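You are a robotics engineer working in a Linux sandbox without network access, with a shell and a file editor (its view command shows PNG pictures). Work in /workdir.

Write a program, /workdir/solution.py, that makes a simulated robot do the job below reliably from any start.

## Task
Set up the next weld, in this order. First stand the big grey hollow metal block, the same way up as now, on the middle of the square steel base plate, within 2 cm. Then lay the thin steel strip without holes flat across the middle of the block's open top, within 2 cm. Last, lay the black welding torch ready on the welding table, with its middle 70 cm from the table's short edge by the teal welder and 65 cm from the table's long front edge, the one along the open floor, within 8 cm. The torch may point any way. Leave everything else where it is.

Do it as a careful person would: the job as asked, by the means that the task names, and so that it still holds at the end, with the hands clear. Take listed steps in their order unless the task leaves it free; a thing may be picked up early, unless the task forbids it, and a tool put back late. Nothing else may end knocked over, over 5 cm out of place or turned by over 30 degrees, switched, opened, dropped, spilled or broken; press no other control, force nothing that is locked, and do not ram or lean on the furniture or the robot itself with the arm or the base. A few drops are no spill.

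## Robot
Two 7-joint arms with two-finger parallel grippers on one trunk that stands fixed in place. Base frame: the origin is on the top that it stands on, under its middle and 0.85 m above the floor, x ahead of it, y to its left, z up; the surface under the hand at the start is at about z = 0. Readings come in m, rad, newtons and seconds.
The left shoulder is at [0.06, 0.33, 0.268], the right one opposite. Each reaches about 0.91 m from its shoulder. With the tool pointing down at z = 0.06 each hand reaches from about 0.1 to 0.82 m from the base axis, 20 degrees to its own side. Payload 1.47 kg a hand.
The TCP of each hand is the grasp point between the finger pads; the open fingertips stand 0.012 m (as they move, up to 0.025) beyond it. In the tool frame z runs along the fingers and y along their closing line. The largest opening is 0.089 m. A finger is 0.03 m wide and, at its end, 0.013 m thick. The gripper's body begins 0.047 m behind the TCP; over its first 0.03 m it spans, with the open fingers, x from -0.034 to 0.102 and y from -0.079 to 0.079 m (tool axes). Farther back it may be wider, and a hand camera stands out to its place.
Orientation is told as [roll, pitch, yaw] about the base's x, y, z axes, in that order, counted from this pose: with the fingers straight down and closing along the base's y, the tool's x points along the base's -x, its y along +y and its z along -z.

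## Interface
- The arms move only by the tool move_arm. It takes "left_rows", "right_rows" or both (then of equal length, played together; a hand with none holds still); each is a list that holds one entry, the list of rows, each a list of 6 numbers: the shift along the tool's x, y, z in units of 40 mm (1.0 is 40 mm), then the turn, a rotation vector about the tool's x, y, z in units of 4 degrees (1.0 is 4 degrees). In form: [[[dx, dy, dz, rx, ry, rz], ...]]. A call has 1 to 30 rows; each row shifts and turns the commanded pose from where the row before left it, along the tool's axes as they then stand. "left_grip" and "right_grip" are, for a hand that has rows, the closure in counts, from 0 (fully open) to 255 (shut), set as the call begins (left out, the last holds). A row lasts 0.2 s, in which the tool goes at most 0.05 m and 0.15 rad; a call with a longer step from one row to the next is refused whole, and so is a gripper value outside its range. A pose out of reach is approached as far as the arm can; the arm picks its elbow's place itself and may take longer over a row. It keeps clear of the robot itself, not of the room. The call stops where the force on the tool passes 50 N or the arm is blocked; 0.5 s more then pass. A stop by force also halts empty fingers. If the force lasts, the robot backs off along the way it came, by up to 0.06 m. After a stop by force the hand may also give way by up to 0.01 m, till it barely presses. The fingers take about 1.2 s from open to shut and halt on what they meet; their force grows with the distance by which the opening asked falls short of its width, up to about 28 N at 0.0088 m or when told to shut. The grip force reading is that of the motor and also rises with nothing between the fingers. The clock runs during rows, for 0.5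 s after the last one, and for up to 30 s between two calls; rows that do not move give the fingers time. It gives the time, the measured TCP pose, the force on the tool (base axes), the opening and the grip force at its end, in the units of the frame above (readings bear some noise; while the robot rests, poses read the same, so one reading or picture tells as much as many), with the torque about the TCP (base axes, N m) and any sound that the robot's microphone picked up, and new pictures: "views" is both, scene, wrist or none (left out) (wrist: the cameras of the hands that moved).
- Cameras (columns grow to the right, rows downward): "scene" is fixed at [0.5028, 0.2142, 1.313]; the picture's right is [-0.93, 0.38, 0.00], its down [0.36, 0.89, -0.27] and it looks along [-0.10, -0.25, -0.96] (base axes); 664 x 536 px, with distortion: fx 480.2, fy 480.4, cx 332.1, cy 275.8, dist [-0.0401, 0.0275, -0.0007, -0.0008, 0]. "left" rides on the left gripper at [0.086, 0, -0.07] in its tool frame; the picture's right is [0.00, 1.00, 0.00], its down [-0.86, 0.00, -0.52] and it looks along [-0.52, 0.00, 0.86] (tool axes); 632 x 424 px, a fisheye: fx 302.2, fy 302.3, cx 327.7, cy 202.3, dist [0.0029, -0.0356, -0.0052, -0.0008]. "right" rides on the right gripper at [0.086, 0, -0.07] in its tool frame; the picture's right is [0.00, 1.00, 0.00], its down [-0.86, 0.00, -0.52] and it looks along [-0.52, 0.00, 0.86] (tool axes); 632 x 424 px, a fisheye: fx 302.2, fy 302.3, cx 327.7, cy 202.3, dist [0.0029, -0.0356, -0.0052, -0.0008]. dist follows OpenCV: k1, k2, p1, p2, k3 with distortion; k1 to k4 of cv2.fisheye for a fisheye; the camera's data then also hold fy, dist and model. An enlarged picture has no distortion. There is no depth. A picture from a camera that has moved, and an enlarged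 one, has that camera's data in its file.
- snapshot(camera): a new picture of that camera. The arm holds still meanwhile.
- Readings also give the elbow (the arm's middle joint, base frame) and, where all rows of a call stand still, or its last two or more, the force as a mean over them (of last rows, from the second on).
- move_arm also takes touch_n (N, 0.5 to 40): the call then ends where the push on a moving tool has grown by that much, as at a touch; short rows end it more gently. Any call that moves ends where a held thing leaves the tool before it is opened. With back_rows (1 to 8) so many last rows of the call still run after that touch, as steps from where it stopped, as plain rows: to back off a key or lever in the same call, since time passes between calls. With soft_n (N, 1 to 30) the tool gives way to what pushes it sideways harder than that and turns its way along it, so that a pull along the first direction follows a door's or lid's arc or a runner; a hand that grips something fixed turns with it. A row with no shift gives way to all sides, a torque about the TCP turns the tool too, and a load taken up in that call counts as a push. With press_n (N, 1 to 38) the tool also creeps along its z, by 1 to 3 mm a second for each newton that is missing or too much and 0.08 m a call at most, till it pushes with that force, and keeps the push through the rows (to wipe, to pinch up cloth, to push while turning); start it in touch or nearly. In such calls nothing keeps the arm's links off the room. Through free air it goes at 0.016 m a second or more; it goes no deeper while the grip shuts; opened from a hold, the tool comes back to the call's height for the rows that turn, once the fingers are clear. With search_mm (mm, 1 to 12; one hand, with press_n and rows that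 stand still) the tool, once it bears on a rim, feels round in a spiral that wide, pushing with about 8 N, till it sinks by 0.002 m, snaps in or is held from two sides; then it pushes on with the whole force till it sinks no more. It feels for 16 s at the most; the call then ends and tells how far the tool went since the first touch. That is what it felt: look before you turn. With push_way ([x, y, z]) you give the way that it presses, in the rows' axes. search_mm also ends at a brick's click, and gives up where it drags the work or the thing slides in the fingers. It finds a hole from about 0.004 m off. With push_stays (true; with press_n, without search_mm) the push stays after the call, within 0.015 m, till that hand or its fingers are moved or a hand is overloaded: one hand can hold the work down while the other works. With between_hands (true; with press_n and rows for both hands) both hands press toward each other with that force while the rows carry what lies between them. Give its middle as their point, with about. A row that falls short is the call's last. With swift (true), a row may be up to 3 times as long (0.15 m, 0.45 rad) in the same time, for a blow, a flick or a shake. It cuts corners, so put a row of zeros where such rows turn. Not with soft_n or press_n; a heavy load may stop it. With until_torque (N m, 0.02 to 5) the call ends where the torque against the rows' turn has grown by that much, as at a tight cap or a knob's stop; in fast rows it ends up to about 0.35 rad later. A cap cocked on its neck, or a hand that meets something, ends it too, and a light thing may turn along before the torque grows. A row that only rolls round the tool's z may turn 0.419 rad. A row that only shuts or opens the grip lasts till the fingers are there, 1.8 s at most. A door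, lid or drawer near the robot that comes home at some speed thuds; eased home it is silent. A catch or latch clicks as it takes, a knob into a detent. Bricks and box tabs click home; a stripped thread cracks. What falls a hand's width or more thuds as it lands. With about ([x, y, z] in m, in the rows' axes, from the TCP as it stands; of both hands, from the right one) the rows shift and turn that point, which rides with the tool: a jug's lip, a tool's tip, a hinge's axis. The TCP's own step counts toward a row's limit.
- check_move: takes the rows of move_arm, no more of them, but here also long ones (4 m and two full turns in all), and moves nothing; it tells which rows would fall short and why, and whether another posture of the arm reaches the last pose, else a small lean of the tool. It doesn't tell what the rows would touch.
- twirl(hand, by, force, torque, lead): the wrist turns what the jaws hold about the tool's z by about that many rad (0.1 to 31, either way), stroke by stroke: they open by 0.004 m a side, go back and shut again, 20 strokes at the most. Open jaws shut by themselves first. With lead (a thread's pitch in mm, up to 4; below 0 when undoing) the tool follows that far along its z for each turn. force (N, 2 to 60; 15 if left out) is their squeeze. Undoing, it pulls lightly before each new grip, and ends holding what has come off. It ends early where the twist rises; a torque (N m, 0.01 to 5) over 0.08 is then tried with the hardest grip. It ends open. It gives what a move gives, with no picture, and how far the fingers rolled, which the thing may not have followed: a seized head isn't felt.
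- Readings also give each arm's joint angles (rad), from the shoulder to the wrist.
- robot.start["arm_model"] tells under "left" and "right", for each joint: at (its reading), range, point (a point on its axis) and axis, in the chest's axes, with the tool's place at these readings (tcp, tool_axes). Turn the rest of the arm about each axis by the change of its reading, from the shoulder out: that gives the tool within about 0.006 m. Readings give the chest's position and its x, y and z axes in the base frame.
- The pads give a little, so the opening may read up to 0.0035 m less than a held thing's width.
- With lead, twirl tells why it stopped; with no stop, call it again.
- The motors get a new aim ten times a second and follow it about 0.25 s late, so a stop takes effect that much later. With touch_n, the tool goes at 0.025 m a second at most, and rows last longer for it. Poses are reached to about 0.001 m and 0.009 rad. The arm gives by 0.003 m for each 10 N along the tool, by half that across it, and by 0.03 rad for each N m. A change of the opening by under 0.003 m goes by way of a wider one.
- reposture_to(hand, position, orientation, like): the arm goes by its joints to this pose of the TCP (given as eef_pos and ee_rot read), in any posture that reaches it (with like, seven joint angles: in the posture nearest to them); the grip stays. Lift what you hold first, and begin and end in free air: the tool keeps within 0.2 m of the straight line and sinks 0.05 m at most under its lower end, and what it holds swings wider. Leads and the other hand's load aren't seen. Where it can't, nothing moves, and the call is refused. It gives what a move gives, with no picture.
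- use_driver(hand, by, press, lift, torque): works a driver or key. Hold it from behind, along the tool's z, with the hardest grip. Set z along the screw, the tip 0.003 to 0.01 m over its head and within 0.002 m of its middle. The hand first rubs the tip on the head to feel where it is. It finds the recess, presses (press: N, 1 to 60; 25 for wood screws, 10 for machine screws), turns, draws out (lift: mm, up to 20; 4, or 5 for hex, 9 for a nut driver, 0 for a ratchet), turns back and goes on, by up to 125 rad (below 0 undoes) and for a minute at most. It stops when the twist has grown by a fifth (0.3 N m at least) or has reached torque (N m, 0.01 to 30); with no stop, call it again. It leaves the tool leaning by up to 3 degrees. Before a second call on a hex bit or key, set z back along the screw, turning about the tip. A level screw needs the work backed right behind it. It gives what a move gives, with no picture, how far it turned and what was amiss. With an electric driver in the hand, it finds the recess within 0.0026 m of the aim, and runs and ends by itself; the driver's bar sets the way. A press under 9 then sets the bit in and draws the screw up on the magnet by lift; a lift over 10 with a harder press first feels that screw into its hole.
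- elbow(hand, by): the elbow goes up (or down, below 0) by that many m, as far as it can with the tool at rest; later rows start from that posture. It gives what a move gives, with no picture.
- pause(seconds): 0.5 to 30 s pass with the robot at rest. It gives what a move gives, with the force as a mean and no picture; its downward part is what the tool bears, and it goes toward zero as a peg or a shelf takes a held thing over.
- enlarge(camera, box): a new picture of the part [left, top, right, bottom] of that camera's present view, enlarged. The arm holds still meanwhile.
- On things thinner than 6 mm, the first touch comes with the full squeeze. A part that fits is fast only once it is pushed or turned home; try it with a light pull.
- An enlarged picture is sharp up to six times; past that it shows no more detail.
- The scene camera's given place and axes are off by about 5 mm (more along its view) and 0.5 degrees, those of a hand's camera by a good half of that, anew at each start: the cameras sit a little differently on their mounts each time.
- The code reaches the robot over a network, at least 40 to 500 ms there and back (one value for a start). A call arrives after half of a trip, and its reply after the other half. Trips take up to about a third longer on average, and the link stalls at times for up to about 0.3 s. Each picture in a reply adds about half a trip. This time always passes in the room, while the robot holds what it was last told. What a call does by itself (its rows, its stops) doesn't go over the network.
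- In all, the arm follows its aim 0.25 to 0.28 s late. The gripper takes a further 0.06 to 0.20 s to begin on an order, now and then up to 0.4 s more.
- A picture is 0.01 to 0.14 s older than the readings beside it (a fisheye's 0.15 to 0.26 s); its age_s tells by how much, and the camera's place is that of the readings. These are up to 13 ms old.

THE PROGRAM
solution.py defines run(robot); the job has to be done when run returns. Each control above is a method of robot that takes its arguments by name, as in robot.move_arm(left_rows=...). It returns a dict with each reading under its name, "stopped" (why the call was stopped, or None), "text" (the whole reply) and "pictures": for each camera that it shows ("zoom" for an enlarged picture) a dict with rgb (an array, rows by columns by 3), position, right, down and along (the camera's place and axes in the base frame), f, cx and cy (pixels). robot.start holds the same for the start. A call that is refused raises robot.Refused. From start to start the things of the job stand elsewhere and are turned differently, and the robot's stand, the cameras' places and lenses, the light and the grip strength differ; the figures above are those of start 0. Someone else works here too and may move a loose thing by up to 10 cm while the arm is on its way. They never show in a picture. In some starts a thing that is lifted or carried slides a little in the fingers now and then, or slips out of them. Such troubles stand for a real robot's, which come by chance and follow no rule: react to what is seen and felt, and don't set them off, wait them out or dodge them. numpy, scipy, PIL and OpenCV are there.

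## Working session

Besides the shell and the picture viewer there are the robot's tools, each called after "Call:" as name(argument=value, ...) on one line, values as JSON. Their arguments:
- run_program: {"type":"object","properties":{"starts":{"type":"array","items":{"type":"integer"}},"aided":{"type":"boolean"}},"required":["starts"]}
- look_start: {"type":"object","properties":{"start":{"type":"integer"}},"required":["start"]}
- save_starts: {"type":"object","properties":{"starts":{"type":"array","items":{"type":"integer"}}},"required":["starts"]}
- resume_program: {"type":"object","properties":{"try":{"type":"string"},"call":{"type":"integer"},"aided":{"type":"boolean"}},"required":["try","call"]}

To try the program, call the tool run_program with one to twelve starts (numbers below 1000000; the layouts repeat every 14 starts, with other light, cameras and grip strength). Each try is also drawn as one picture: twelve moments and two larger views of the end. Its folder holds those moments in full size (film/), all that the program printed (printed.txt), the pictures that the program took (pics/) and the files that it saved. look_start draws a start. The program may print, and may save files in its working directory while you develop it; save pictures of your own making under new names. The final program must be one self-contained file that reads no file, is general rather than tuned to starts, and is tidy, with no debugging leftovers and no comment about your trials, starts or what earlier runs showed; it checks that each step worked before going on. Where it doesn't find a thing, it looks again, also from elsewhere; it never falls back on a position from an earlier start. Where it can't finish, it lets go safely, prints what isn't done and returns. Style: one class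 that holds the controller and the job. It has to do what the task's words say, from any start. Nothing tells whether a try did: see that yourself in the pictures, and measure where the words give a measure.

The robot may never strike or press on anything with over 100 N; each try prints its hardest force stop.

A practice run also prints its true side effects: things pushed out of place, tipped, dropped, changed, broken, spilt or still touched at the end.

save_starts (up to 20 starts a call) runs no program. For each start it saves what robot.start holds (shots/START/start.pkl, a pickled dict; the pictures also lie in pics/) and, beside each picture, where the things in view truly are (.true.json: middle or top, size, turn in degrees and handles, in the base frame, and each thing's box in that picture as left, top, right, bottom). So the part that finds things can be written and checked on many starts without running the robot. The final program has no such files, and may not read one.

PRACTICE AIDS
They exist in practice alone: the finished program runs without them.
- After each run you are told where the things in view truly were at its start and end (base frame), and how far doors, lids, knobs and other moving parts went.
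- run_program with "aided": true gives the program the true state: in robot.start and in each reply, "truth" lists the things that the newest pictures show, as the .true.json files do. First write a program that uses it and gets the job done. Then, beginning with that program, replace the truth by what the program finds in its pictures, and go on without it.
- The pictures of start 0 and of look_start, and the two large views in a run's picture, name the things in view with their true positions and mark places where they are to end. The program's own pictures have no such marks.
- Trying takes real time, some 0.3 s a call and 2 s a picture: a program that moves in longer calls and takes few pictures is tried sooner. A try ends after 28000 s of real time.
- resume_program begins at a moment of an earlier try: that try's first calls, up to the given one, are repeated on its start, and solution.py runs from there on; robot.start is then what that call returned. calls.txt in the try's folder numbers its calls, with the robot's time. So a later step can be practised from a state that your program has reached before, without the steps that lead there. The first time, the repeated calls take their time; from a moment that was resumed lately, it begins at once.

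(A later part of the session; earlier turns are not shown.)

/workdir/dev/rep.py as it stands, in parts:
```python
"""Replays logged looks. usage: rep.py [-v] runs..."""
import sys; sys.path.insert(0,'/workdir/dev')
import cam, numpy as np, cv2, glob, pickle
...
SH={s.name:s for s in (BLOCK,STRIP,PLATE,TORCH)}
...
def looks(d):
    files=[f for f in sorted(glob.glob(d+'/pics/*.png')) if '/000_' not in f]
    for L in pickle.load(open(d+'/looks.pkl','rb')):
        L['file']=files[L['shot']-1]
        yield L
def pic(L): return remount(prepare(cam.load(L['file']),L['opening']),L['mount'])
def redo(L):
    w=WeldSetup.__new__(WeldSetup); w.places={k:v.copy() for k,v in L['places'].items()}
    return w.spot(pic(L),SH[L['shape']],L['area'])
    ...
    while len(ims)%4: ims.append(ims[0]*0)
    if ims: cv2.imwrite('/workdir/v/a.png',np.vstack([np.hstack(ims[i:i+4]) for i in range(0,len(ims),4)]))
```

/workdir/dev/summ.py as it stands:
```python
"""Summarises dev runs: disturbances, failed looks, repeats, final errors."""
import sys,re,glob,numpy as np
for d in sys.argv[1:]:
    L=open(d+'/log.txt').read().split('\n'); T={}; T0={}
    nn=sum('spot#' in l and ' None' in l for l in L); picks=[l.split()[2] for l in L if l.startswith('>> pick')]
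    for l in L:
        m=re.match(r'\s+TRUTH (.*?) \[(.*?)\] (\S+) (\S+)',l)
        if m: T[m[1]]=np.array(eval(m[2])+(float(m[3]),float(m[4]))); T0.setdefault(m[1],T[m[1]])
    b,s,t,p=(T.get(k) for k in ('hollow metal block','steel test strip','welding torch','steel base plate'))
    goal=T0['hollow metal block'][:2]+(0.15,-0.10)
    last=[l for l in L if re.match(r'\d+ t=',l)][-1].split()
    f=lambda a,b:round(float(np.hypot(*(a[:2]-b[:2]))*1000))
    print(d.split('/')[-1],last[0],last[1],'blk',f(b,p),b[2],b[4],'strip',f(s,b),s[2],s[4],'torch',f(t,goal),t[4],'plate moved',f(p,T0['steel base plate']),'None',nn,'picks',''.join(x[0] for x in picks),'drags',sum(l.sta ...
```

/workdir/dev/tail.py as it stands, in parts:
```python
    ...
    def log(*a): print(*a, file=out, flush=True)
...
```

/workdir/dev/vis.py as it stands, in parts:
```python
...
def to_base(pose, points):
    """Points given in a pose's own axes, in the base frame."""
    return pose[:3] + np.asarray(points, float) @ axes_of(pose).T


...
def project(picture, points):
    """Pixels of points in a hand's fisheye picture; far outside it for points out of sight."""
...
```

Call:
run_program(starts=[26,27,28,29,30,31,32,33], aided=true)

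```text
start 26: the program ran to its end; ended at 335 s after 181 calls; force stops 0; side effects: none; picture: runs/013_start26/film.png
truly, at the start (base frame, m): hollow metal block middle [0.37, 0.08, 0.048], turned -90.0 degrees; base plate top top [0.544, 0.342, 0.008], turned -90.0 degrees; steel test strip middle [0.259, 0.272, 0.003], turned -90.0 degrees; welding torch middle [0.499, -0.283, 0.027], turned -30.0 degrees; welding table tool side top [0.52, -0.34, 0.0], turned -90.0 degrees; gas nozzle middle [0.463, -0.078, 0.027], turned -30.0 degrees; torch trigger middle [0.389, -0.385, 0.053], slid to -0.0 (shut 0.0, open 0.003); steel base plate middle [0.544, 0.342, 0.004], turned -90.0 degrees; knurled fixture pin middle [0.5, 0.45, 0.009], turned -19.0 degrees; flat fixture stop middle [0.5, 0.478, 0.006], turned -90.0 degrees; knurled fixture pin middle [0.5, 0.5, 0.009], turned -90.0 degrees; anti-spatter spray bottle trigger middle [0.835, -0.261, 0.18], turned to -0.0 degrees (shut 0.0, open 20.0); knurled fixture pin middle [0.65, 0.3, 0.009], turned 55.0 degrees; knurled fixture pin middle [0.65, 0.35, 0.009], turned -16.0 degrees; knurled fixture pin middle [0.6, 0.45, 0.009], turned 18.0 degrees; flat fixture stop middle [0.65, 0.328, 0.006], turned -90.0 degrees
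truly, at the end (base frame, m): hollow metal block middle [0.544, 0.341, 0.056], turned -90.0 degrees; base plate top top [0.544, 0.342, 0.008], turned -90.0 degrees; steel test strip middle [0.545, 0.34, 0.108], turned -1.0 degrees; welding torch middle [0.552, -0.042, 0.027], turned -27.0 degrees; welding table tool side top [0.52, -0.34, 0.0], turned -90.0 degrees; knurled fixture pin middle [0.5, 0.5, 0.009], turned -90.0 degrees; knurled fixture pin middle [0.5, 0.45, 0.009], turned -19.0 degrees; flat fixture stop middle [0.5, 0.478, 0.006], turned -90.0 degrees; knurled fixture pin middle [0.6, 0.5, 0.009], turned -53.0 degrees; knurled fixture pin middle [0.6, 0.45, 0.009], turned 18.0 degrees; steel base plate middle [0.544, 0.342, 0.004], turned -90.0 degrees; flat fixture stop middle [0.6, 0.478, 0.006], turned -90.0 degrees
truly, parts that move: torch trigger slides from 0 (shut) to 3 (open) mm: -0 at the start, -0 to -0 on the way, -0 at the end; anti-spatter spray bottle trigger turns from 0 (shut) to 20 (open) degrees: -0 at the start, -0 to -0 on the way, -0 at the end; voltage dial turns from 0 (shut) to 240 (open) degrees: 80 at the start, 80 to 80 on the way, 80 at the end
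FORCED block at 0.102
Done: stand the block on the base plate.
FORCED strip at 0.035
Done: lay the strip across the block.
Done: lay the torch ready.

start 27: the program ran to its end; ended at 356 s after 182 calls; force stops 0; side effects: none; picture: runs/013_start27/film.png
truly, at the start (base frame, m): hollow metal block middle [0.37, 0.08, 0.048], turned -90.0 degrees; base plate top top [0.544, 0.342, 0.008], turned -90.0 degrees; steel test strip middle [0.256, 0.252, 0.003], turned -90.0 degrees; welding torch middle [0.499, -0.283, 0.027], turned -30.0 degrees; welding table tool side top [0.52, -0.34, 0.0], turned -90.0 degrees; gas nozzle middle [0.463, -0.078, 0.027], turned -30.0 degrees; steel base plate middle [0.544, 0.342, 0.004], turned -90.0 degrees; knurled fixture pin middle [0.5, 0.45, 0.009], turned -19.0 degrees; torch trigger middle [0.389, -0.385, 0.053], slid to -0.0 (shut 0.0, open 0.003); flat fixture stop middle [0.5, 0.477, 0.006], turned -90.0 degrees; knurled fixture pin middle [0.65, 0.3, 0.009], turned 55.0 degrees; knurled fixture pin middle [0.5, 0.5, 0.009], turned -90.0 degrees; knurled fixture pin middle [0.65, 0.35, 0.009], turned -16.0 degrees; flat fixture stop middle [0.65, 0.327, 0.006], turned -90.0 degrees; knurled fixture pin middle [0.6, 0.45, 0.009], turned 18.0 degrees; flat fixture stop middle [0.6, 0.477, 0.006], turned -90.0 degrees
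truly, at the end (base frame, m): hollow metal block middle [0.547, 0.343, 0.056], turned -89.0 degrees; base plate top top [0.544, 0.342, 0.008], turned -90.0 degrees; steel test strip middle [0.547, 0.344, 0.108], turned 1.0 degrees; welding torch middle [0.542, -0.048, 0.027], turned -21.0 degrees; welding table tool side top [0.52, -0.34, 0.0], turned -90.0 degrees; knurled fixture pin middle [0.5, 0.5, 0.009], turned -90.0 degrees; knurled fixture pin middle [0.5, 0.45, 0.009], turned -19.0 degrees; flat fixture stop middle [0.5, 0.477, 0.006], turned -90.0 degrees; knurled fixture pin middle [0.6, 0.5, 0.009], turned -53.0 degrees; knurled fixture pin middle [0.6, 0.45, 0.009], turned 18.0 degrees; steel base plate middle [0.544, 0.342, 0.004], turned -90.0 degrees; flat fixture stop middle [0.6, 0.477, 0.006], turned -90.0 degrees
truly, parts that move: torch trigger slides from 0 (shut) to 3 (open) mm: -0 at the start, -0 to -0 on the way, -0 at the end; voltage dial turns from 0 (shut) to 240 (open) degrees: 80 at the start, 80 to 80 on the way, 80 at the end; anti-spatter spray bottle trigger turns from 0 (shut) to 20 (open) degrees: -0 at the start, -0 to -0 on the way, -0 at the end
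FORCED block at 0.04
Done: stand the block on the base plate.
FORCED strip at 0.075
Done: lay the strip across the block.
Done: lay the torch ready.

start 28: the program ran to its end; ended at 396 s after 174 calls; force stops 0; side effects: none; picture: runs/013_start28/film.png
truly, at the start (base frame, m): hollow metal block middle [0.42, 0.03, 0.048], turned -90.0 degrees; base plate top top [0.594, 0.292, 0.008], turned -90.0 degrees; steel test strip middle [0.203, 0.144, 0.003], turned -90.0 degrees; welding torch middle [0.549, -0.333, 0.027], turned -30.0 degrees; welding table tool side top [0.57, -0.39, 0.0], turned -90.0 degrees; gas nozzle middle [0.513, -0.128, 0.027], turned -30.0 degrees; steel base plate middle [0.594, 0.292, 0.004], turned -90.0 degrees; torch trigger middle [0.439, -0.435, 0.053], slid to -0.0 (shut 0.0, open 0.003); knurled fixture pin middle [0.55, 0.4, 0.009], turned -19.0 degrees; knurled fixture pin middle [0.7, 0.25, 0.009], turned 55.0 degrees; flat fixture stop middle [0.55, 0.427, 0.006], turned -90.0 degrees; flat fixture stop middle [0.7, 0.277, 0.006], turned -90.0 degrees; knurled fixture pin middle [0.7, 0.3, 0.009], turned -16.0 degrees; knurled fixture pin middle [0.55, 0.45, 0.009], turned -90.0 degrees; knurled fixture pin middle [0.65, 0.4, 0.009], turned 18.0 degrees; flat fixture stop middle [0.65, 0.427, 0.006], turned -90.0 degrees
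truly, at the end (base frame, m): hollow metal block middle [0.597, 0.292, 0.056], turned -91.0 degrees; base plate top top [0.594, 0.292, 0.008], turned -90.0 degrees; steel test strip middle [0.598, 0.29, 0.108], turned -1.0 degrees; welding torch middle [0.592, -0.089, 0.027], turned -25.0 degrees; welding table tool side top [0.57, -0.39, 0.0], turned -90.0 degrees; knurled fixture pin middle [0.55, 0.45, 0.009], turned -90.0 degrees; flat fixture stop middle [0.55, 0.428, 0.006], turned -90.0 degrees; knurled fixture pin middle [0.55, 0.4, 0.009], turned -19.0 degrees; knurled fixture pin middle [0.65, 0.45, 0.009], turned -53.0 degrees; flat fixture stop middle [0.65, 0.427, 0.006], turned -90.0 degrees; knurled fixture pin middle [0.65, 0.4, 0.009], turned 18.0 degrees
truly, parts that move: torch trigger slides from 0 (shut) to 3 (open) mm: -0 at the start, -0 to -0 on the way, -0 at the end; anti-spatter spray bottle trigger turns from 0 (shut) to 20 (open) degrees: -0 at the start, -0 to -0 on the way, -0 at the end
FORCED block at 0.079
Done: stand the block on the base plate.
FORCED strip at 0.097
Done: lay the strip across the block.
Done: lay the torch ready.

start 29: the program ran to its end; ended at 348 s after 182 calls; force stops 0; side effects: none; picture: runs/013_start29/film.png
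truly, at the start (base frame, m): hollow metal block middle [0.37, 0.08, 0.048], turned -90.0 degrees; base plate top top [0.544, 0.342, 0.008], turned -90.0 degrees; steel test strip middle [0.29, 0.35, 0.003], turned -90.0 degrees; welding torch middle [0.499, -0.283, 0.027], turned -30.0 degrees; welding table tool side top [0.52, -0.34, 0.0], turned -90.0 degrees; gas nozzle middle [0.463, -0.078, 0.027], turned -30.0 degrees; torch trigger middle [0.389, -0.385, 0.053], slid to -0.0 (shut 0.0, open 0.003); steel base plate middle [0.544, 0.342, 0.004], turned -90.0 degrees; knurled fixture pin middle [0.5, 0.45, 0.009], turned -19.0 degrees; flat fixture stop middle [0.5, 0.477, 0.006], turned -90.0 degrees; anti-spatter spray bottle trigger middle [0.834, -0.261, 0.18], turned to -0.0 degrees (shut 0.0, open 20.0); knurled fixture pin middle [0.65, 0.3, 0.009], turned 55.0 degrees; knurled fixture pin middle [0.5, 0.5, 0.009], turned -90.0 degrees; knurled fixture pin middle [0.65, 0.35, 0.009], turned -16.0 degrees; flat fixture stop middle [0.65, 0.327, 0.006], turned -90.0 degrees; knurled fixture pin middle [0.6, 0.45, 0.009], turned 18.0 degrees
truly, at the end (base frame, m): hollow metal block middle [0.543, 0.343, 0.056], turned -90.0 degrees; base plate top top [0.544, 0.342, 0.008], turned -90.0 degrees; steel test strip middle [0.544, 0.342, 0.108], turned 0.0 degrees; welding torch middle [0.555, -0.046, 0.027], turned -22.0 degrees; welding table tool side top [0.52, -0.34, 0.0], turned -90.0 degrees; knurled fixture pin middle [0.5, 0.5, 0.009], turned -90.0 degrees; knurled fixture pin middle [0.5, 0.45, 0.009], turned -19.0 degrees; flat fixture stop middle [0.5, 0.477, 0.006], turned -90.0 degrees; knurled fixture pin middle [0.6, 0.5, 0.009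], turned -53.0 degrees; knurled fixture pin middle [0.6, 0.45, 0.009], turned 18.0 degrees; steel base plate middle [0.544, 0.342, 0.004], turned -90.0 degrees; flat fixture stop middle [0.6, 0.477, 0.006], turned -90.0 degrees; voltage dial middle [0.388, -0.965, 0.075], turned to 80.0 degrees (shut 0.0, open 240.0)
truly, parts that move: torch trigger slides from 0 (shut) to 3 (open) mm: -0 at the start, -0 to -0 on the way, -0 at the end; anti-spatter spray bottle trigger turns from 0 (shut) to 20 (open) degrees: -0 at the start, -0 to -0 on the way, -0 at the end; voltage dial turns from 0 (shut) to 240 (open) degrees: 80 at the start, 80 to 80 on the way, 80 at the end
FORCED block at 0.049
Done: stand the block on the base plate.
FORCED strip at 0.082
Done: lay the strip across the block.
Done: lay the torch ready.

start 30: the program ran to its end; ended at 353 s after 200 calls; force stops 0; side effects: none; picture: runs/013_start30/film.png
truly, at the start (base frame, m): hollow metal block middle [0.42, 0.03, 0.048], turned -90.0 degrees; base plate top top [0.594, 0.292, 0.008], turned -90.0 degrees; steel test strip middle [0.215, 0.105, 0.003], turned -90.0 degrees; welding torch middle [0.549, -0.333, 0.027], turned -30.0 degrees; welding table tool side top [0.57, -0.39, 0.0], turned -90.0 degrees; gas nozzle middle [0.513, -0.128, 0.027], turned -30.0 degrees; torch trigger middle [0.439, -0.435, 0.053], slid to -0.0 (shut 0.0, open 0.003); steel base plate middle [0.594, 0.292, 0.004], turned -90.0 degrees; knurled fixture pin middle [0.55, 0.4, 0.009], turned -19.0 degrees; knurled fixture pin middle [0.7, 0.25, 0.009], turned 55.0 degrees; flat fixture stop middle [0.7, 0.277, 0.006], turned -90.0 degrees; flat fixture stop middle [0.55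, 0.427, 0.006], turned -90.0 degrees; knurled fixture pin middle [0.7, 0.3, 0.009], turned -16.0 degrees; knurled fixture pin middle [0.55, 0.45, 0.009], turned -90.0 degrees; knurled fixture pin middle [0.65, 0.4, 0.009], turned 18.0 degrees; flat fixture stop middle [0.65, 0.427, 0.006], turned -90.0 degrees
truly, at the end (base frame, m): hollow metal block middle [0.596, 0.292, 0.056], turned -90.0 degrees; base plate top top [0.594, 0.292, 0.008], turned -90.0 degrees; steel test strip middle [0.596, 0.293, 0.108], turned 0.0 degrees; welding torch middle [0.613, -0.089, 0.027], turned -25.0 degrees; welding table tool side top [0.57, -0.39, 0.0], turned -90.0 degrees; knurled fixture pin middle [0.55, 0.45, 0.009], turned -90.0 degrees; flat fixture stop middle [0.55, 0.427, 0.006], turned -90.0 degrees; knurled fixture pin middle [0.55, 0.4, 0.009], turned -19.0 degrees; knurled fixture pin middle [0.65, 0.45, 0.009], turned -53.0 degrees; flat fixture stop middle [0.65, 0.427, 0.006], turned -90.0 degrees; knurled fixture pin middle [0.65, 0.4, 0.009], turned 18.0 degrees
truly, parts that move: torch trigger slides from 0 (shut) to 3 (open) mm: -0 at the start, -0 to -0 on the way, -0 at the end; anti-spatter spray bottle trigger turns from 0 (shut) to 20 (open) degrees: -0 at the start, -0 to -0 on the way, -0 at the end
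FORCED block at 0.081
Done: stand the block on the base plate.
FORCED strip at 0.031
Done: lay the strip across the block.
Done: lay the torch ready.

start 31: the program ran to its end; ended at 390 s after 216 calls; force stops 0; side effects: none; picture: runs/013_start31/film.png
truly, at the start (base frame, m): hollow metal block middle [0.37, 0.08, 0.048], turned -90.0 degrees; base plate top top [0.544, 0.342, 0.008], turned -90.0 degrees; steel test strip middle [0.26, 0.078, 0.003], turned -90.0 degrees; welding torch middle [0.499, -0.283, 0.027], turned -30.0 degrees; welding table tool side top [0.52, -0.34, 0.0], turned -90.0 degrees; steel base plate middle [0.544, 0.342, 0.004], turned -90.0 degrees; gas nozzle middle [0.463, -0.078, 0.027], turned -30.0 degrees; knurled fixture pin middle [0.5, 0.45, 0.009], turned -19.0 degrees; knurled fixture pin middle [0.65, 0.3, 0.009], turned 55.0 degrees; flat fixture stop middle [0.5, 0.477, 0.006], turned -90.0 degrees; flat fixture stop middle [0.65, 0.327, 0.006], turned -90.0 degrees; knurled fixture pin middle [0.65, 0.35, 0.009], turned -16.0 degrees; knurled fixture pin middle [0.5, 0.5, 0.009], turned -90.0 degrees; torch trigger middle [0.389, -0.385, 0.053], slid to -0.0 (shut 0.0, open 0.003); knurled fixture pin middle [0.6, 0.45, 0.009], turned 18.0 degrees; flat fixture stop middle [0.6, 0.477, 0.006], turned -90.0 degrees
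truly, at the end (base frame, m): hollow metal block middle [0.545, 0.341, 0.056], turned -89.0 degrees; base plate top top [0.544, 0.342, 0.008], turned -90.0 degrees; steel test strip middle [0.546, 0.339, 0.108], turned 1.0 degrees; welding torch middle [0.557, -0.049, 0.027], turned -22.0 degrees; welding table tool side top [0.52, -0.34, 0.0], turned -90.0 degrees; knurled fixture pin middle [0.5, 0.5, 0.009], turned -90.0 degrees; knurled fixture pin middle [0.5, 0.45, 0.009], turned -19.0 degrees; flat fixture stop middle [0.5, 0.477, 0.006], turned -90.0 degrees; knurled fixture pin middle [0.6, 0.5, 0.009], turned -53.0 degrees; knurled fixture pin middle [0.6, 0.45, 0.009], turned 18.0 degrees; steel base plate middle [0.544, 0.342, 0.004], turned -90.0 degrees; flat fixture stop middle [0.6, 0.477, 0.006], turned -90.0 degrees; voltage dial middle [0.388, -0.965, 0.075], turned to 80.0 degrees (shut 0.0, open 240.0)
truly, parts that move: torch trigger slides from 0 (shut) to 3 (open) mm: -0 at the start, -0 to -0 on the way, -0 at the end; voltage dial turns from 0 (shut) to 240 (open) degrees: 80 at the start, 80 to 80 on the way, 80 at the end; anti-spatter spray bottle trigger turns from 0 (shut) to 20 (open) degrees: -0 at the start, -0 to -0 on the way, -0 at the end
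FORCED block at 0.079
Done: stand the block on the base plate.
FORCED strip at 0.044
Done: lay the strip across the block.
Done: lay the torch ready.

start 32: the program ran to its end; ended at 502 s after 250 calls; force stops 0; side effects: none; picture: runs/013_start32/film.png
truly, at the start (base frame, m): hollow metal block middle [0.37, 0.08, 0.048], turned -90.0 degrees; base plate top top [0.544, 0.342, 0.008], turned -90.0 degrees; steel test strip middle [0.206, 0.219, 0.003], turned -90.0 degrees; welding torch middle [0.499, -0.283, 0.027], turned -30.0 degrees; welding table tool side top [0.52, -0.34, 0.0], turned -90.0 degrees; gas nozzle middle [0.463, -0.078, 0.027], turned -30.0 degrees; steel base plate middle [0.544, 0.342, 0.004], turned -90.0 degrees; knurled fixture pin middle [0.5, 0.45, 0.009], turned -19.0 degrees; knurled fixture pin middle [0.65, 0.3, 0.009], turned 55.0 degrees; torch trigger middle [0.389, -0.385, 0.053], slid to -0.0 (shut 0.0, open 0.003); flat fixture stop middle [0.65, 0.327, 0.006], turned -90.0 degrees; knurled fixture pin middle [0.65, 0.35, 0.009], turned -16.0 degrees; flat fixture stop middle [0.5, 0.477, 0.006], turned -90.0 degrees; knurled fixture pin middle [0.5, 0.5, 0.009], turned -90.0 degrees; knurled fixture pin middle [0.6, 0.45, 0.009], turned 18.0 degrees; flat fixture stop middle [0.6, 0.477, 0.006], turned -90.0 degrees
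truly, at the end (base frame, m): hollow metal block middle [0.545, 0.342, 0.056], turned -89.0 degrees; base plate top top [0.544, 0.342, 0.008], turned -90.0 degrees; steel test strip middle [0.546, 0.342, 0.108], turned 0.0 degrees; welding torch middle [0.548, -0.042, 0.027], turned -21.0 degrees; welding table tool side top [0.52, -0.34, 0.0], turned -90.0 degrees; knurled fixture pin middle [0.5, 0.5, 0.009], turned -90.0 degrees; knurled fixture pin middle [0.5, 0.45, 0.009], turned -19.0 degrees; flat fixture stop middle [0.5, 0.477, 0.006], turned -90.0 degrees; knurled fixture pin middle [0.6, 0.5, 0.009], turned -53.0 degrees; knurled fixture pin middle [0.6, 0.45, 0.009], turned 18.0 degrees; steel base plate middle [0.544, 0.342, 0.004], turned -90.0 degrees; flat fixture stop middle [0.6, 0.477, 0.006], turned -90.0 degrees; voltage dial middle [0.388, -0.965, 0.075], turned to 80.0 degrees (shut 0.0, open 240.0)
truly, parts that move: torch trigger slides from 0 (shut) to 3 (open) mm: -0 at the start, -0 to -0 on the way, -0 at the end; voltage dial turns from 0 (shut) to 240 (open) degrees: 80 at the start, 80 to 80 on the way, 80 at the end; anti-spatter spray bottle trigger turns from 0 (shut) to 20 (open) degrees: -0 at the start, -0 to -0 on the way, -0 at the end
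FORCED block at 0.111
Done: stand the block on the base plate.
FORCED strip at 0.082
Done: lay the strip across the block.
Done: lay the torch ready.

start 33: the program ran to its end; ended at 264 s after 146 calls; force stops 0; side effects: none; picture: runs/013_start33/film.png
truly, at the start (base frame, m): hollow metal block middle [0.37, 0.03, 0.048], turned -90.0 degrees; base plate top top [0.544, 0.292, 0.008], turned -90.0 degrees; steel test strip middle [0.175, 0.139, 0.003], turned -90.0 degrees; welding torch middle [0.499, -0.333, 0.027], turned -30.0 degrees; welding table tool side top [0.52, -0.39, 0.0], turned -90.0 degrees; gas nozzle middle [0.463, -0.128, 0.027], turned -30.0 degrees; steel base plate middle [0.544, 0.292, 0.004], turned -90.0 degrees; torch trigger middle [0.389, -0.435, 0.053], slid to -0.0 (shut 0.0, open 0.003); anti-spatter spray bottle trigger middle [0.834, -0.311, 0.18], turned to -0.0 degrees (shut 0.0, open 20.0); knurled fixture pin middle [0.5, 0.4, 0.009], turned -19.0 degrees; knurled fixture pin middle [0.65, 0.25, 0.009], turned 55.0 degrees; flat fixture stop middle [0.65, 0.277, 0.006], turned -90.0 degrees; knurled fixture pin middle [0.65, 0.3, 0.009], turned -16.0 degrees; flat fixture stop middle [0.5, 0.427, 0.006], turned -90.0 degrees; knurled fixture pin middle [0.5, 0.45, 0.009], turned -90.0 degrees; anti-spatter spray bottle middle [0.845, -0.34, 0.112], turned -70.0 degrees
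truly, at the end (base frame, m): hollow metal block middle [0.548, 0.293, 0.056], turned -90.0 degrees; base plate top top [0.544, 0.292, 0.008], turned -90.0 degrees; steel test strip middle [0.547, 0.294, 0.108], turned 0.0 degrees; welding torch middle [0.544, -0.089, 0.027], turned -24.0 degrees; welding table tool side top [0.52, -0.39, 0.0], turned -90.0 degrees; knurled fixture pin middle [0.5, 0.45, 0.009], turned -90.0 degrees; flat fixture stop middle [0.5, 0.427, 0.006], turned -90.0 degrees; knurled fixture pin middle [0.5, 0.4, 0.009], turned -19.0 degrees; knurled fixture pin middle [0.6, 0.45, 0.009], turned -53.0 degrees; flat fixture stop middle [0.6, 0.427, 0.006], turned -90.0 degrees; knurled fixture pin middle [0.6, 0.4, 0.009], turned 18.0 degrees; steel base plate middle [0.544, 0.292, 0.004], turned -90.0 degrees
truly, parts that move: torch trigger slides from 0 (shut) to 3 (open) mm: -0 at the start, -0 to -0 on the way, -0 at the end; anti-spatter spray bottle trigger turns from 0 (shut) to 20 (open) degrees: -0 at the start, -0 to -0 on the way, -0 at the end
FORCED block at 0.068
Done: stand the block on the base plate.
FORCED strip at 0.037
Done: lay the strip across the block.
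Done: lay the torch ready.
```

```bash
cd /workdir; cat > dev/ev.py <<'EOF'
"""Compact event trail of dev runs."""
import sys,re
for d in sys.argv[1:]:
    out=[]; T={}; cur=None
    for l in open(d+'/log.txt'):
        m=re.match(r'\s+TRUTH (.*?) \[(.*?)\] (\S+) (\S+)',l)
        if m: T[{'hollow metal block':'block','steel test strip':'strip','welding torch':'torch'}.get(m[1],'plate')]=f"({m[2].replace(' ','')} y{float(m[3]):.0f} t{m[4]})"
        elif l.startswith('>> pick'): cur=l.split()[2]; out.append('\n  PICK '+cur+T[cur])
        elif l.startswith('>> drag'): out.append('\n  DRAG'+T['strip'])
        elif l.startswith('>> lower'): out.append('lower' if float(l.split()[-1]) else 'abort')
        elif 'spot#' in l and ' None' in l: out.append('None:'+l.split()[0][4:]+l.split()[1][0:2])
        elif 'spot#' in l and 'err' in l and max(map(abs,map(float,re.findall(r'-?\d+\.\d*',l.split('err')[1].split(']')[0]))))>13: out.append('OFF:'+l.split()[0][4:]+l.split()[1][0:2]+l.split('err')[1].split(']')[0].replace('  ',' ')+']')
        elif 'recognise_corner None' in l: out.append('noCorner')
        elif 'REFUSED' in l: out.append(l.strip()[:100])
        elif re.match(r'\d+ t=',l):
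            s=l.split(' q [')[1].split(']',1)[1].strip(); F=re.search(r'F (\[.*?\])',l)[1].replace(' ','')
            if 'TOUCH' in s and re.search(r"touch_n': (8)\}",l): out.append('ALARM'+F)
            elif 'TOUCH' in s and cur=='block' and "touch_n': 3}" in l and not out[-1].startswith('\n  DRAG') and not any('DRAG' in o for o in out): out.append('ALARM'+F)
            elif 'TOUCH' in s and "touch_n': 5" in l: out.append('BLOCKED'+F)
            elif s and 'TOUCH' not in s: out.append('['+l.split()[0]+' '+s[:70]+']')
    print(d.split('/')[-1],*out)
EOF
python dev/summ.py runs/013_*; python dev/ev.py runs/013_*
```

```text
013_start26 181 t=334.5 blk 1 0.056 0.0 strip 1 0.108 0.0 torch 39 90.0 plate moved 0 None 2 picks bbsssstt drags 1 3
013_start27 182 t=356.3 blk 3 0.056 0.0 strip 1 0.108 180.0 torch 36 90.0 plate moved 0 None 0 picks bbsstttt drags 2 3
013_start28 174 t=395.6 blk 3 0.056 0.0 strip 2 0.108 0.0 torch 29 90.0 plate moved 0 None 0 picks bbssttt drags 2 3
013_start29 182 t=347.6 blk 1 0.056 0.0 strip 1 0.108 180.0 torch 44 90.0 plate moved 0 None 2 picks bbbsstttt drags 1 3
013_start30 200 t=352.7 blk 2 0.056 0.0 strip 1 0.108 0.0 torch 47 90.0 plate moved 0 None 3 picks bbbbssssttt drags 0 3
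013_start31 216 t=389.7 blk 1 0.056 0.0 strip 2 0.108 180.0 torch 47 90.0 plate moved 0 None 1 picks bbbssttttttt drags 1 3
013_start32 250 t=502.3 blk 1 0.056 0.0 strip 1 0.108 0.0 torch 36 90.0 plate moved 0 None 0 picks bbssttttttt drags 4 3
013_start33 146 t=264.0 blk 4 0.056 0.0 strip 1 0.108 0.0 torch 31 90.0 plate moved 0 None 0 picks bbssttt drags 0 3
013_start26 
  PICK block(0.37,0.08,0.048 y-90 t0) abort 
  PICK block(0.485,0.255,0.054 y-90 t6) lower 
  DRAG(0.259,0.272,0.003 y-90 t0) 
  PICK strip(0.329,0.252,0.003 y-90 t0) [73 row 10: the held thing left the tool heard: thud] abort 
  PICK strip(0.39,0.221,0.003 y-65 t0) [90 row 6: the held thing left the tool heard: thud] abort 
  PICK strip(0.45,0.204,0.003 y-45 t0) abort OFF:#27st [-37.2 90.6] None:#30bl None:#31bl 
  PICK strip(0.544,0.316,0.108 y-2 t0) lower 
  PICK torch(0.499,-0.283,0.027 y-30 t90) ALARM[-0.1,-6.9,-12.6] abort 
  PICK torch(0.507,-0.234,0.027 y-28 t90) lower
013_start27 
  PICK block(0.37,0.08,0.048 y-90 t0) abort 
  PICK block(0.521,0.313,0.056 y-90 t0) lower 
  DRAG(0.256,0.252,0.003 y-90 t0) 
  PICK strip(0.322,0.226,0.003 y-90 t0) abort 
  DRAG(0.541,0.243,0.009 y-24 t173) 
  PICK strip(0.536,0.17,0.003 y-3 t180) lower 
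  PICK torch(0.499,-0.283,0.027 y-30 t90) ALARM[-0.2,-5.2,-15.0] abort 
  PICK torch(0.5,-0.262,0.027 y-28 t90) ALARM[-1.3,-5.5,-13.9] abort 
  PICK torch(0.501,-0.235,0.027 y-26 t90) ALARM[-0.3,-5.2,-14.0] abort 
  PICK torch(0.494,-0.23,0.027 y-24 t90) lower
013_start28 
  PICK block(0.42,0.03,0.048 y-90 t0) ALARM[0.4,-0.6,-9.1] abort 
  PICK block(0.517,0.174,0.048 y-90 t0) lower 
  PICK strip(0.203,0.144,0.003 y-90 t0) abort 
  DRAG(0.598,0.222,0.011 y2 t0) 
  DRAG(0.598,0.197,0.008 y0 t11) 
  PICK strip(0.598,0.117,0.003 y0 t0) lower 
  PICK torch(0.549,-0.333,0.027 y-30 t90) ALARM[-0.6,-6.1,-13.8] abort 
  PICK torch(0.558,-0.29,0.027 y-29 t90) ALARM[1.0,-4.6,-14.2] abort 
  PICK torch(0.55,-0.282,0.027 y-27 t90) lower
013_start29 
  PICK block(0.37,0.08,0.048 y-90 t0) None:#9bl 
  PICK block(0.301,0.055,0.048 y-87 t0) ALARM[0.0,0.5,-6.7] abort 
  PICK block(0.439,0.221,0.048 y-89 t0) lower 
  PICK strip(0.29,0.35,0.003 y-90 t0) [73 heard: thud] abort None:#22st 
  DRAG(0.539,0.215,0.003 y2 t180) 
  PICK strip(0.539,0.153,0.003 y0 t180) lower 
  PICK torch(0.499,-0.283,0.027 y-30 t90) ALARM[-0.5,-5.4,-13.1] abort 
  PICK torch(0.503,-0.236,0.027 y-26 t90) ALARM[-1.3,-5.0,-13.9] abort 
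  PICK torch(0.498,-0.232,0.027 y-24 t90) ALARM[-0.2,-5.2,-13.1] abort 
  PICK torch(0.491,-0.226,0.027 y-23 t90) lower
013_start30 
  PICK block(0.42,0.03,0.048 y-90 t0) ALARM[-0.2,0.3,-9.3] abort 
  PICK block(0.432,0.048,0.048 y-90 t0) ALARM[-0.7,-0.2,1.0] abort 
  PICK block(0.469,0.108,0.048 y-90 t0) None:#15bl 
  PICK block(0.425,0.135,0.048 y-86 t0) lower 
  PICK strip(0.215,0.105,0.003 y-90 t0) [86 row 13: the held thing left the tool] abort 
  PICK strip(0.467,0.077,0.003 y-35 t0) abort OFF:#27st [-35.3 82.3] None:#30bl None:#31bl 
  PICK strip(0.593,0.269,0.108 y0 t0) [122 row 3: the held thing left the tool] abort 
  PICK strip(0.597,0.291,0.108 y0 t0) lower 
  PICK torch(0.549,-0.333,0.027 y-30 t90) ALARM[-1.1,-6.3,-13.0] abort 
  PICK torch(0.555,-0.286,0.027 y-27 t90) ALARM[-0.8,-5.6,-13.6] abort 
  PICK torch(0.55,-0.28,0.027 y-26 t90) lower
013_start31 
  PICK block(0.37,0.08,0.048 y-90 t0) None:#9bl 
  PICK block(0.395,-0.017,0.048 y-87 t0) abort 
  PICK block(0.515,0.268,0.056 y-89 t0) lower 
  PICK strip(0.26,0.078,0.003 y-90 t0) abort 
  DRAG(0.545,0.24,0.007 y0 t170) 
  PICK strip(0.547,0.16,0.003 y1 t180) lower 
  PICK torch(0.499,-0.283,0.027 y-30 t90) ALARM[-0.4,-6.7,-13.4] abort 
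  PICK torch(0.51,-0.238,0.027 y-28 t90) ALARM[-0.6,-6.5,-14.7] abort 
  PICK torch(0.506,-0.235,0.027 y-27 t90) ALARM[-0.1,-5.9,-13.3] abort 
  PICK torch(0.499,-0.23,0.027 y-25 t90) ALARM[0.0,-4.4,-13.2] abort 
  PICK torch(0.491,-0.229,0.027 y-23 t90) ALARM[-1.1,-4.8,-13.3] abort 
  PICK torch(0.486,-0.226,0.027 y-22 t90) ALARM[-0.6,-4.8,-14.1] abort 
  PICK torch(0.479,-0.223,0.027 y-20 t90) lower
013_start32 
  PICK block(0.37,0.08,0.048 y-90 t0) abort 
  PICK block(0.482,0.247,0.053 y-96 t6) lower 
  DRAG(0.206,0.219,0.003 y-90 t0) 
  PICK strip(0.285,0.16,0.003 y-90 t0) [75 heard: thud] abort 
  DRAG(0.546,0.275,0.011 y1 t0) 
  DRAG(0.547,0.217,0.003 y0 t0) 
  DRAG(0.547,0.217,0.003 y0 t0) 
  PICK strip(0.548,0.157,0.003 y0 t0) lower 
  PICK torch(0.499,-0.283,0.027 y-30 t90) ALARM[-0.8,-5.4,-13.6] abort 
  PICK torch(0.506,-0.238,0.027 y-28 t90) ALARM[-0.7,-5.0,-14.0] abort 
  PICK torch(0.497,-0.234,0.027 y-26 t90) ALARM[-0.1,-4.7,-13.7] abort 
  PICK torch(0.489,-0.231,0.027 y-24 t90) ALARM[-0.2,-5.7,-13.4] abort 
  PICK torch(0.483,-0.227,0.027 y-23 t90) ALARM[0.0,-5.1,-14.0] abort 
  PICK torch(0.474,-0.225,0.027 y-22 t90) ALARM[0.8,-5.1,-14.3] abort 
  PICK torch(0.474,-0.224,0.027 y-21 t90) lower
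013_start33 
  PICK block(0.37,0.03,0.048 y-90 t0) abort 
  PICK block(0.511,0.234,0.056 y-90 t0) lower 
  PICK strip(0.175,0.139,0.003 y-90 t0) abort 
  PICK strip(0.549,0.257,0.108 y0 t0) lower 
  PICK torch(0.499,-0.333,0.027 y-30 t90) ALARM[-1.2,-5.6,-13.6] abort 
  PICK torch(0.505,-0.288,0.027 y-28 t90) ALARM[-0.5,-6.5,-13.9] abort 
  PICK torch(0.5,-0.279,0.027 y-26 t90) lower
```

```bash
cd /workdir; f(){ cut -c1-230 | sed 's/ q \[[^]]*\]//; s/ T \[[^]]*\]//'; }; for s in 28 32; do echo == $s; awk '/>> drag/{f=1} />> find/{f=0} f' runs/013_start$s/log.txt | f | grep  "spot\|TRUTH\|>> drag\|touch_n\|press_n" | cut -c1-150; done; cat > dev/show.py <<'EOF'
"""show.py run:shot ... draws logged looks with their result."""
import sys; sys.path.insert(0,'/workdir/dev')
from rep import *
ims=[]
for a in sys.argv[1:]:
    d,n=a.split(':'); L=[L for L in looks('runs/'+d) if L['shot']==int(n)][0]; p=pic(L); s=SH[L['shape']]
    im=(255*(p['rgb'][...,::-1]/255)**0.7).astype(np.uint8).copy(); im[p['clear']<1]//=2
    r2=redo(L); print(a,L['result'],r2)
    for r,col in ((L['result'],(0,0,255)),(r2,(0,255,0))):
        if r is not None:
            hx,hy=np.max(s.sides,0)[:2]; c=np.array([(hx,hy,0),(-hx,hy,0),(-hx,-hy,0),(hx,-hy,0),(hx,hy,0)])
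            pts=np.vstack([np.linspace(u,v,10) for u,v in zip(c,c[1:])])
            cv2.polylines(im,[project(p,to_base(r,pts)).round().astype(np.int32)],False,col,1)
    cv2.putText(im,a,(5,20),0,.7,(0,255,255),2); ims.append(im)
while len(ims)%2: ims.append(ims[0]*0)
cv2.imwrite('/workdir/v/a.png',np.vstack([np.hstack(ims[i:i+2]) for i in range(0,len(ims),2)]))
EOF
python dev/show.py 013_start26:27 013_start26:30 013_start30:27 013_start29:22
```

```text
== 28
>> drag_strip [ 0.5973  0.291   0.1044 -0.009   0.      0.    ] 0.19
   spot#21 strip [0.5974 0.2199 0.0131 1.7    0.     0.    ] err [-0.6 -2.1] 1.0s
76 t=175.7 l 18 {'touch_n': 3} [0.597, 0.2051, 0.0391] [-28.2   0.1 179.9] F [-0.2, 1.3, 0.1] w 0.0 row 17: TOUCH
77 t=179.8 l 16 {'press_n': 10} [0.5995, 0.0885, 0.0254] [ -28.5    0.2 -179.9] F [1.0, 5.3, 8.2] w 0.0 
      TRUTH steel test strip [0.598, 0.197, 0.008] 0.0 11
>> drag_strip [ 0.5974  0.2906  0.1049 -0.0089  0.      0.    ] 0.19
   spot#25 strip [ 0.598   0.1955  0.0092 -0.4     0.5    12.1   ] err [-0.  -1.5] 0.4s
92 t=218.0 l 18 {'touch_n': 3} [0.6005, 0.1925, 0.0359] [ -28.    0. -179.] F [-0.7, -0.6, 0.9] w 0.0002 row 18: TOUCH
93 t=221.3 l 12 {'press_n': 10} [0.6028, 0.0957, 0.031] [ -28.1    0.1 -179.1] F [-2.3, 0.9, 9.5] w 0.0002 
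      TRUTH steel test strip [0.598, 0.117, 0.003] 0.0 0
== 32
>> drag_strip [0.06 0.33] 0.28
   spot#17 strip [ 0.2056  0.2198  0.005  90.      0.      0.    ] err [-0.4  0.8] 0.7s
58 t=117.9 l 18 {'touch_n': 3} [0.2121, 0.2164, 0.0312] [28.  -0.1 52.9] F [-0.4, 0.1, 0.8] w 0.0 row 17: TOUCH
59 t=121.2 l 13 {'press_n': 10} [0.2911, 0.157, 0.0311] [28.  -0.1 52.9] F [-1.6, 1.4, 8.8] w 0.0 
      TRUTH steel test strip [0.285, 0.16, 0.003] -90.0 0
>> drag_strip [0.5446 0.3425 0.1042 0.0042 0.     0.    ] 0.19
   spot#23 strip [0.5445 0.2735 0.0129 0.8    0.     0.    ] err [-1.5 -1.5] 0.5s
88 t=182.9 l 18 {'touch_n': 3} [0.5441, 0.2561, 0.0391] [-27.9   0.  179.3] F [-0.4, 0.2, 0.5] w 0.0001 row 17: TOUCH
89 t=186.9 l 16 {'press_n': 10} [0.5444, 0.135, 0.0252] [-28.6   0.  179.6] F [-0.7, 5.9, 9.3] w 0.0001 
      TRUTH steel test strip [0.547, 0.217, 0.003] 0.0 0
>> drag_strip [0.5443 0.3425 0.1045 0.0053 0.     0.    ] 0.19
   spot#27 strip [ 0.5459  0.216   0.0054 -0.4     0.      0.    ] err [-1.1 -1. ] 0.7s
104 t=221.9 l 18 {'touch_n': 3} [0.5466, 0.2112, 0.0311] [ -28.     0.  -179.1] F [0.4, 1.0, 1.4] w 0.0 row 18: TOUCH
      TRUTH steel test strip [0.548, 0.217, 0.003] 0.0 0
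105 t=224.4 l 9 {'press_n': 10} [0.5496, 0.1488, 0.0252] [ -28.4    0.2 -179.1] F [-0.9, 4.2, 10.7] w 0.0 
      TRUTH steel test strip [0.547, 0.217, 0.003] 0.0 0
>> drag_strip [0.5445 0.3424 0.1042 0.0059 0.     0.    ] 0.19
   spot#31 strip [ 0.5459  0.2157  0.0053 -0.4     0.      0.    ] err [-1.1 -1.3] 0.7s
120 t=259.2 l 18 {'touch_n': 3} [0.5467, 0.2101, 0.0312] [ -28.1    0.  -179.3] F [0.3, 0.3, 0.5] w 0.0 row 17: TOUCH
      TRUTH steel test strip [0.548, 0.217, 0.003] 0.0 0
121 t=261.8 l 9 {'press_n': 10} [0.5491, 0.1447, 0.031] [ -28.1    0.1 -179.1] F [-1.9, 1.5, 10.1] w 0.0 
      TRUTH steel test strip [0.548, 0.157, 0.003] 0.0 0
013_start26:27 [ 0.5068  0.4066  0.0188  3.0785  0.1134 -0.1286] [ 0.5068  0.4066  0.0188  3.0785  0.1134 -0.1286]
013_start26:30 None None
013_start30:27 [ 0.5577  0.3513  0.021  -0.0026  0.      0.    ] [ 0.5577  0.3513  0.021  -0.0026  0.      0.    ]
013_start29:22 None None
```

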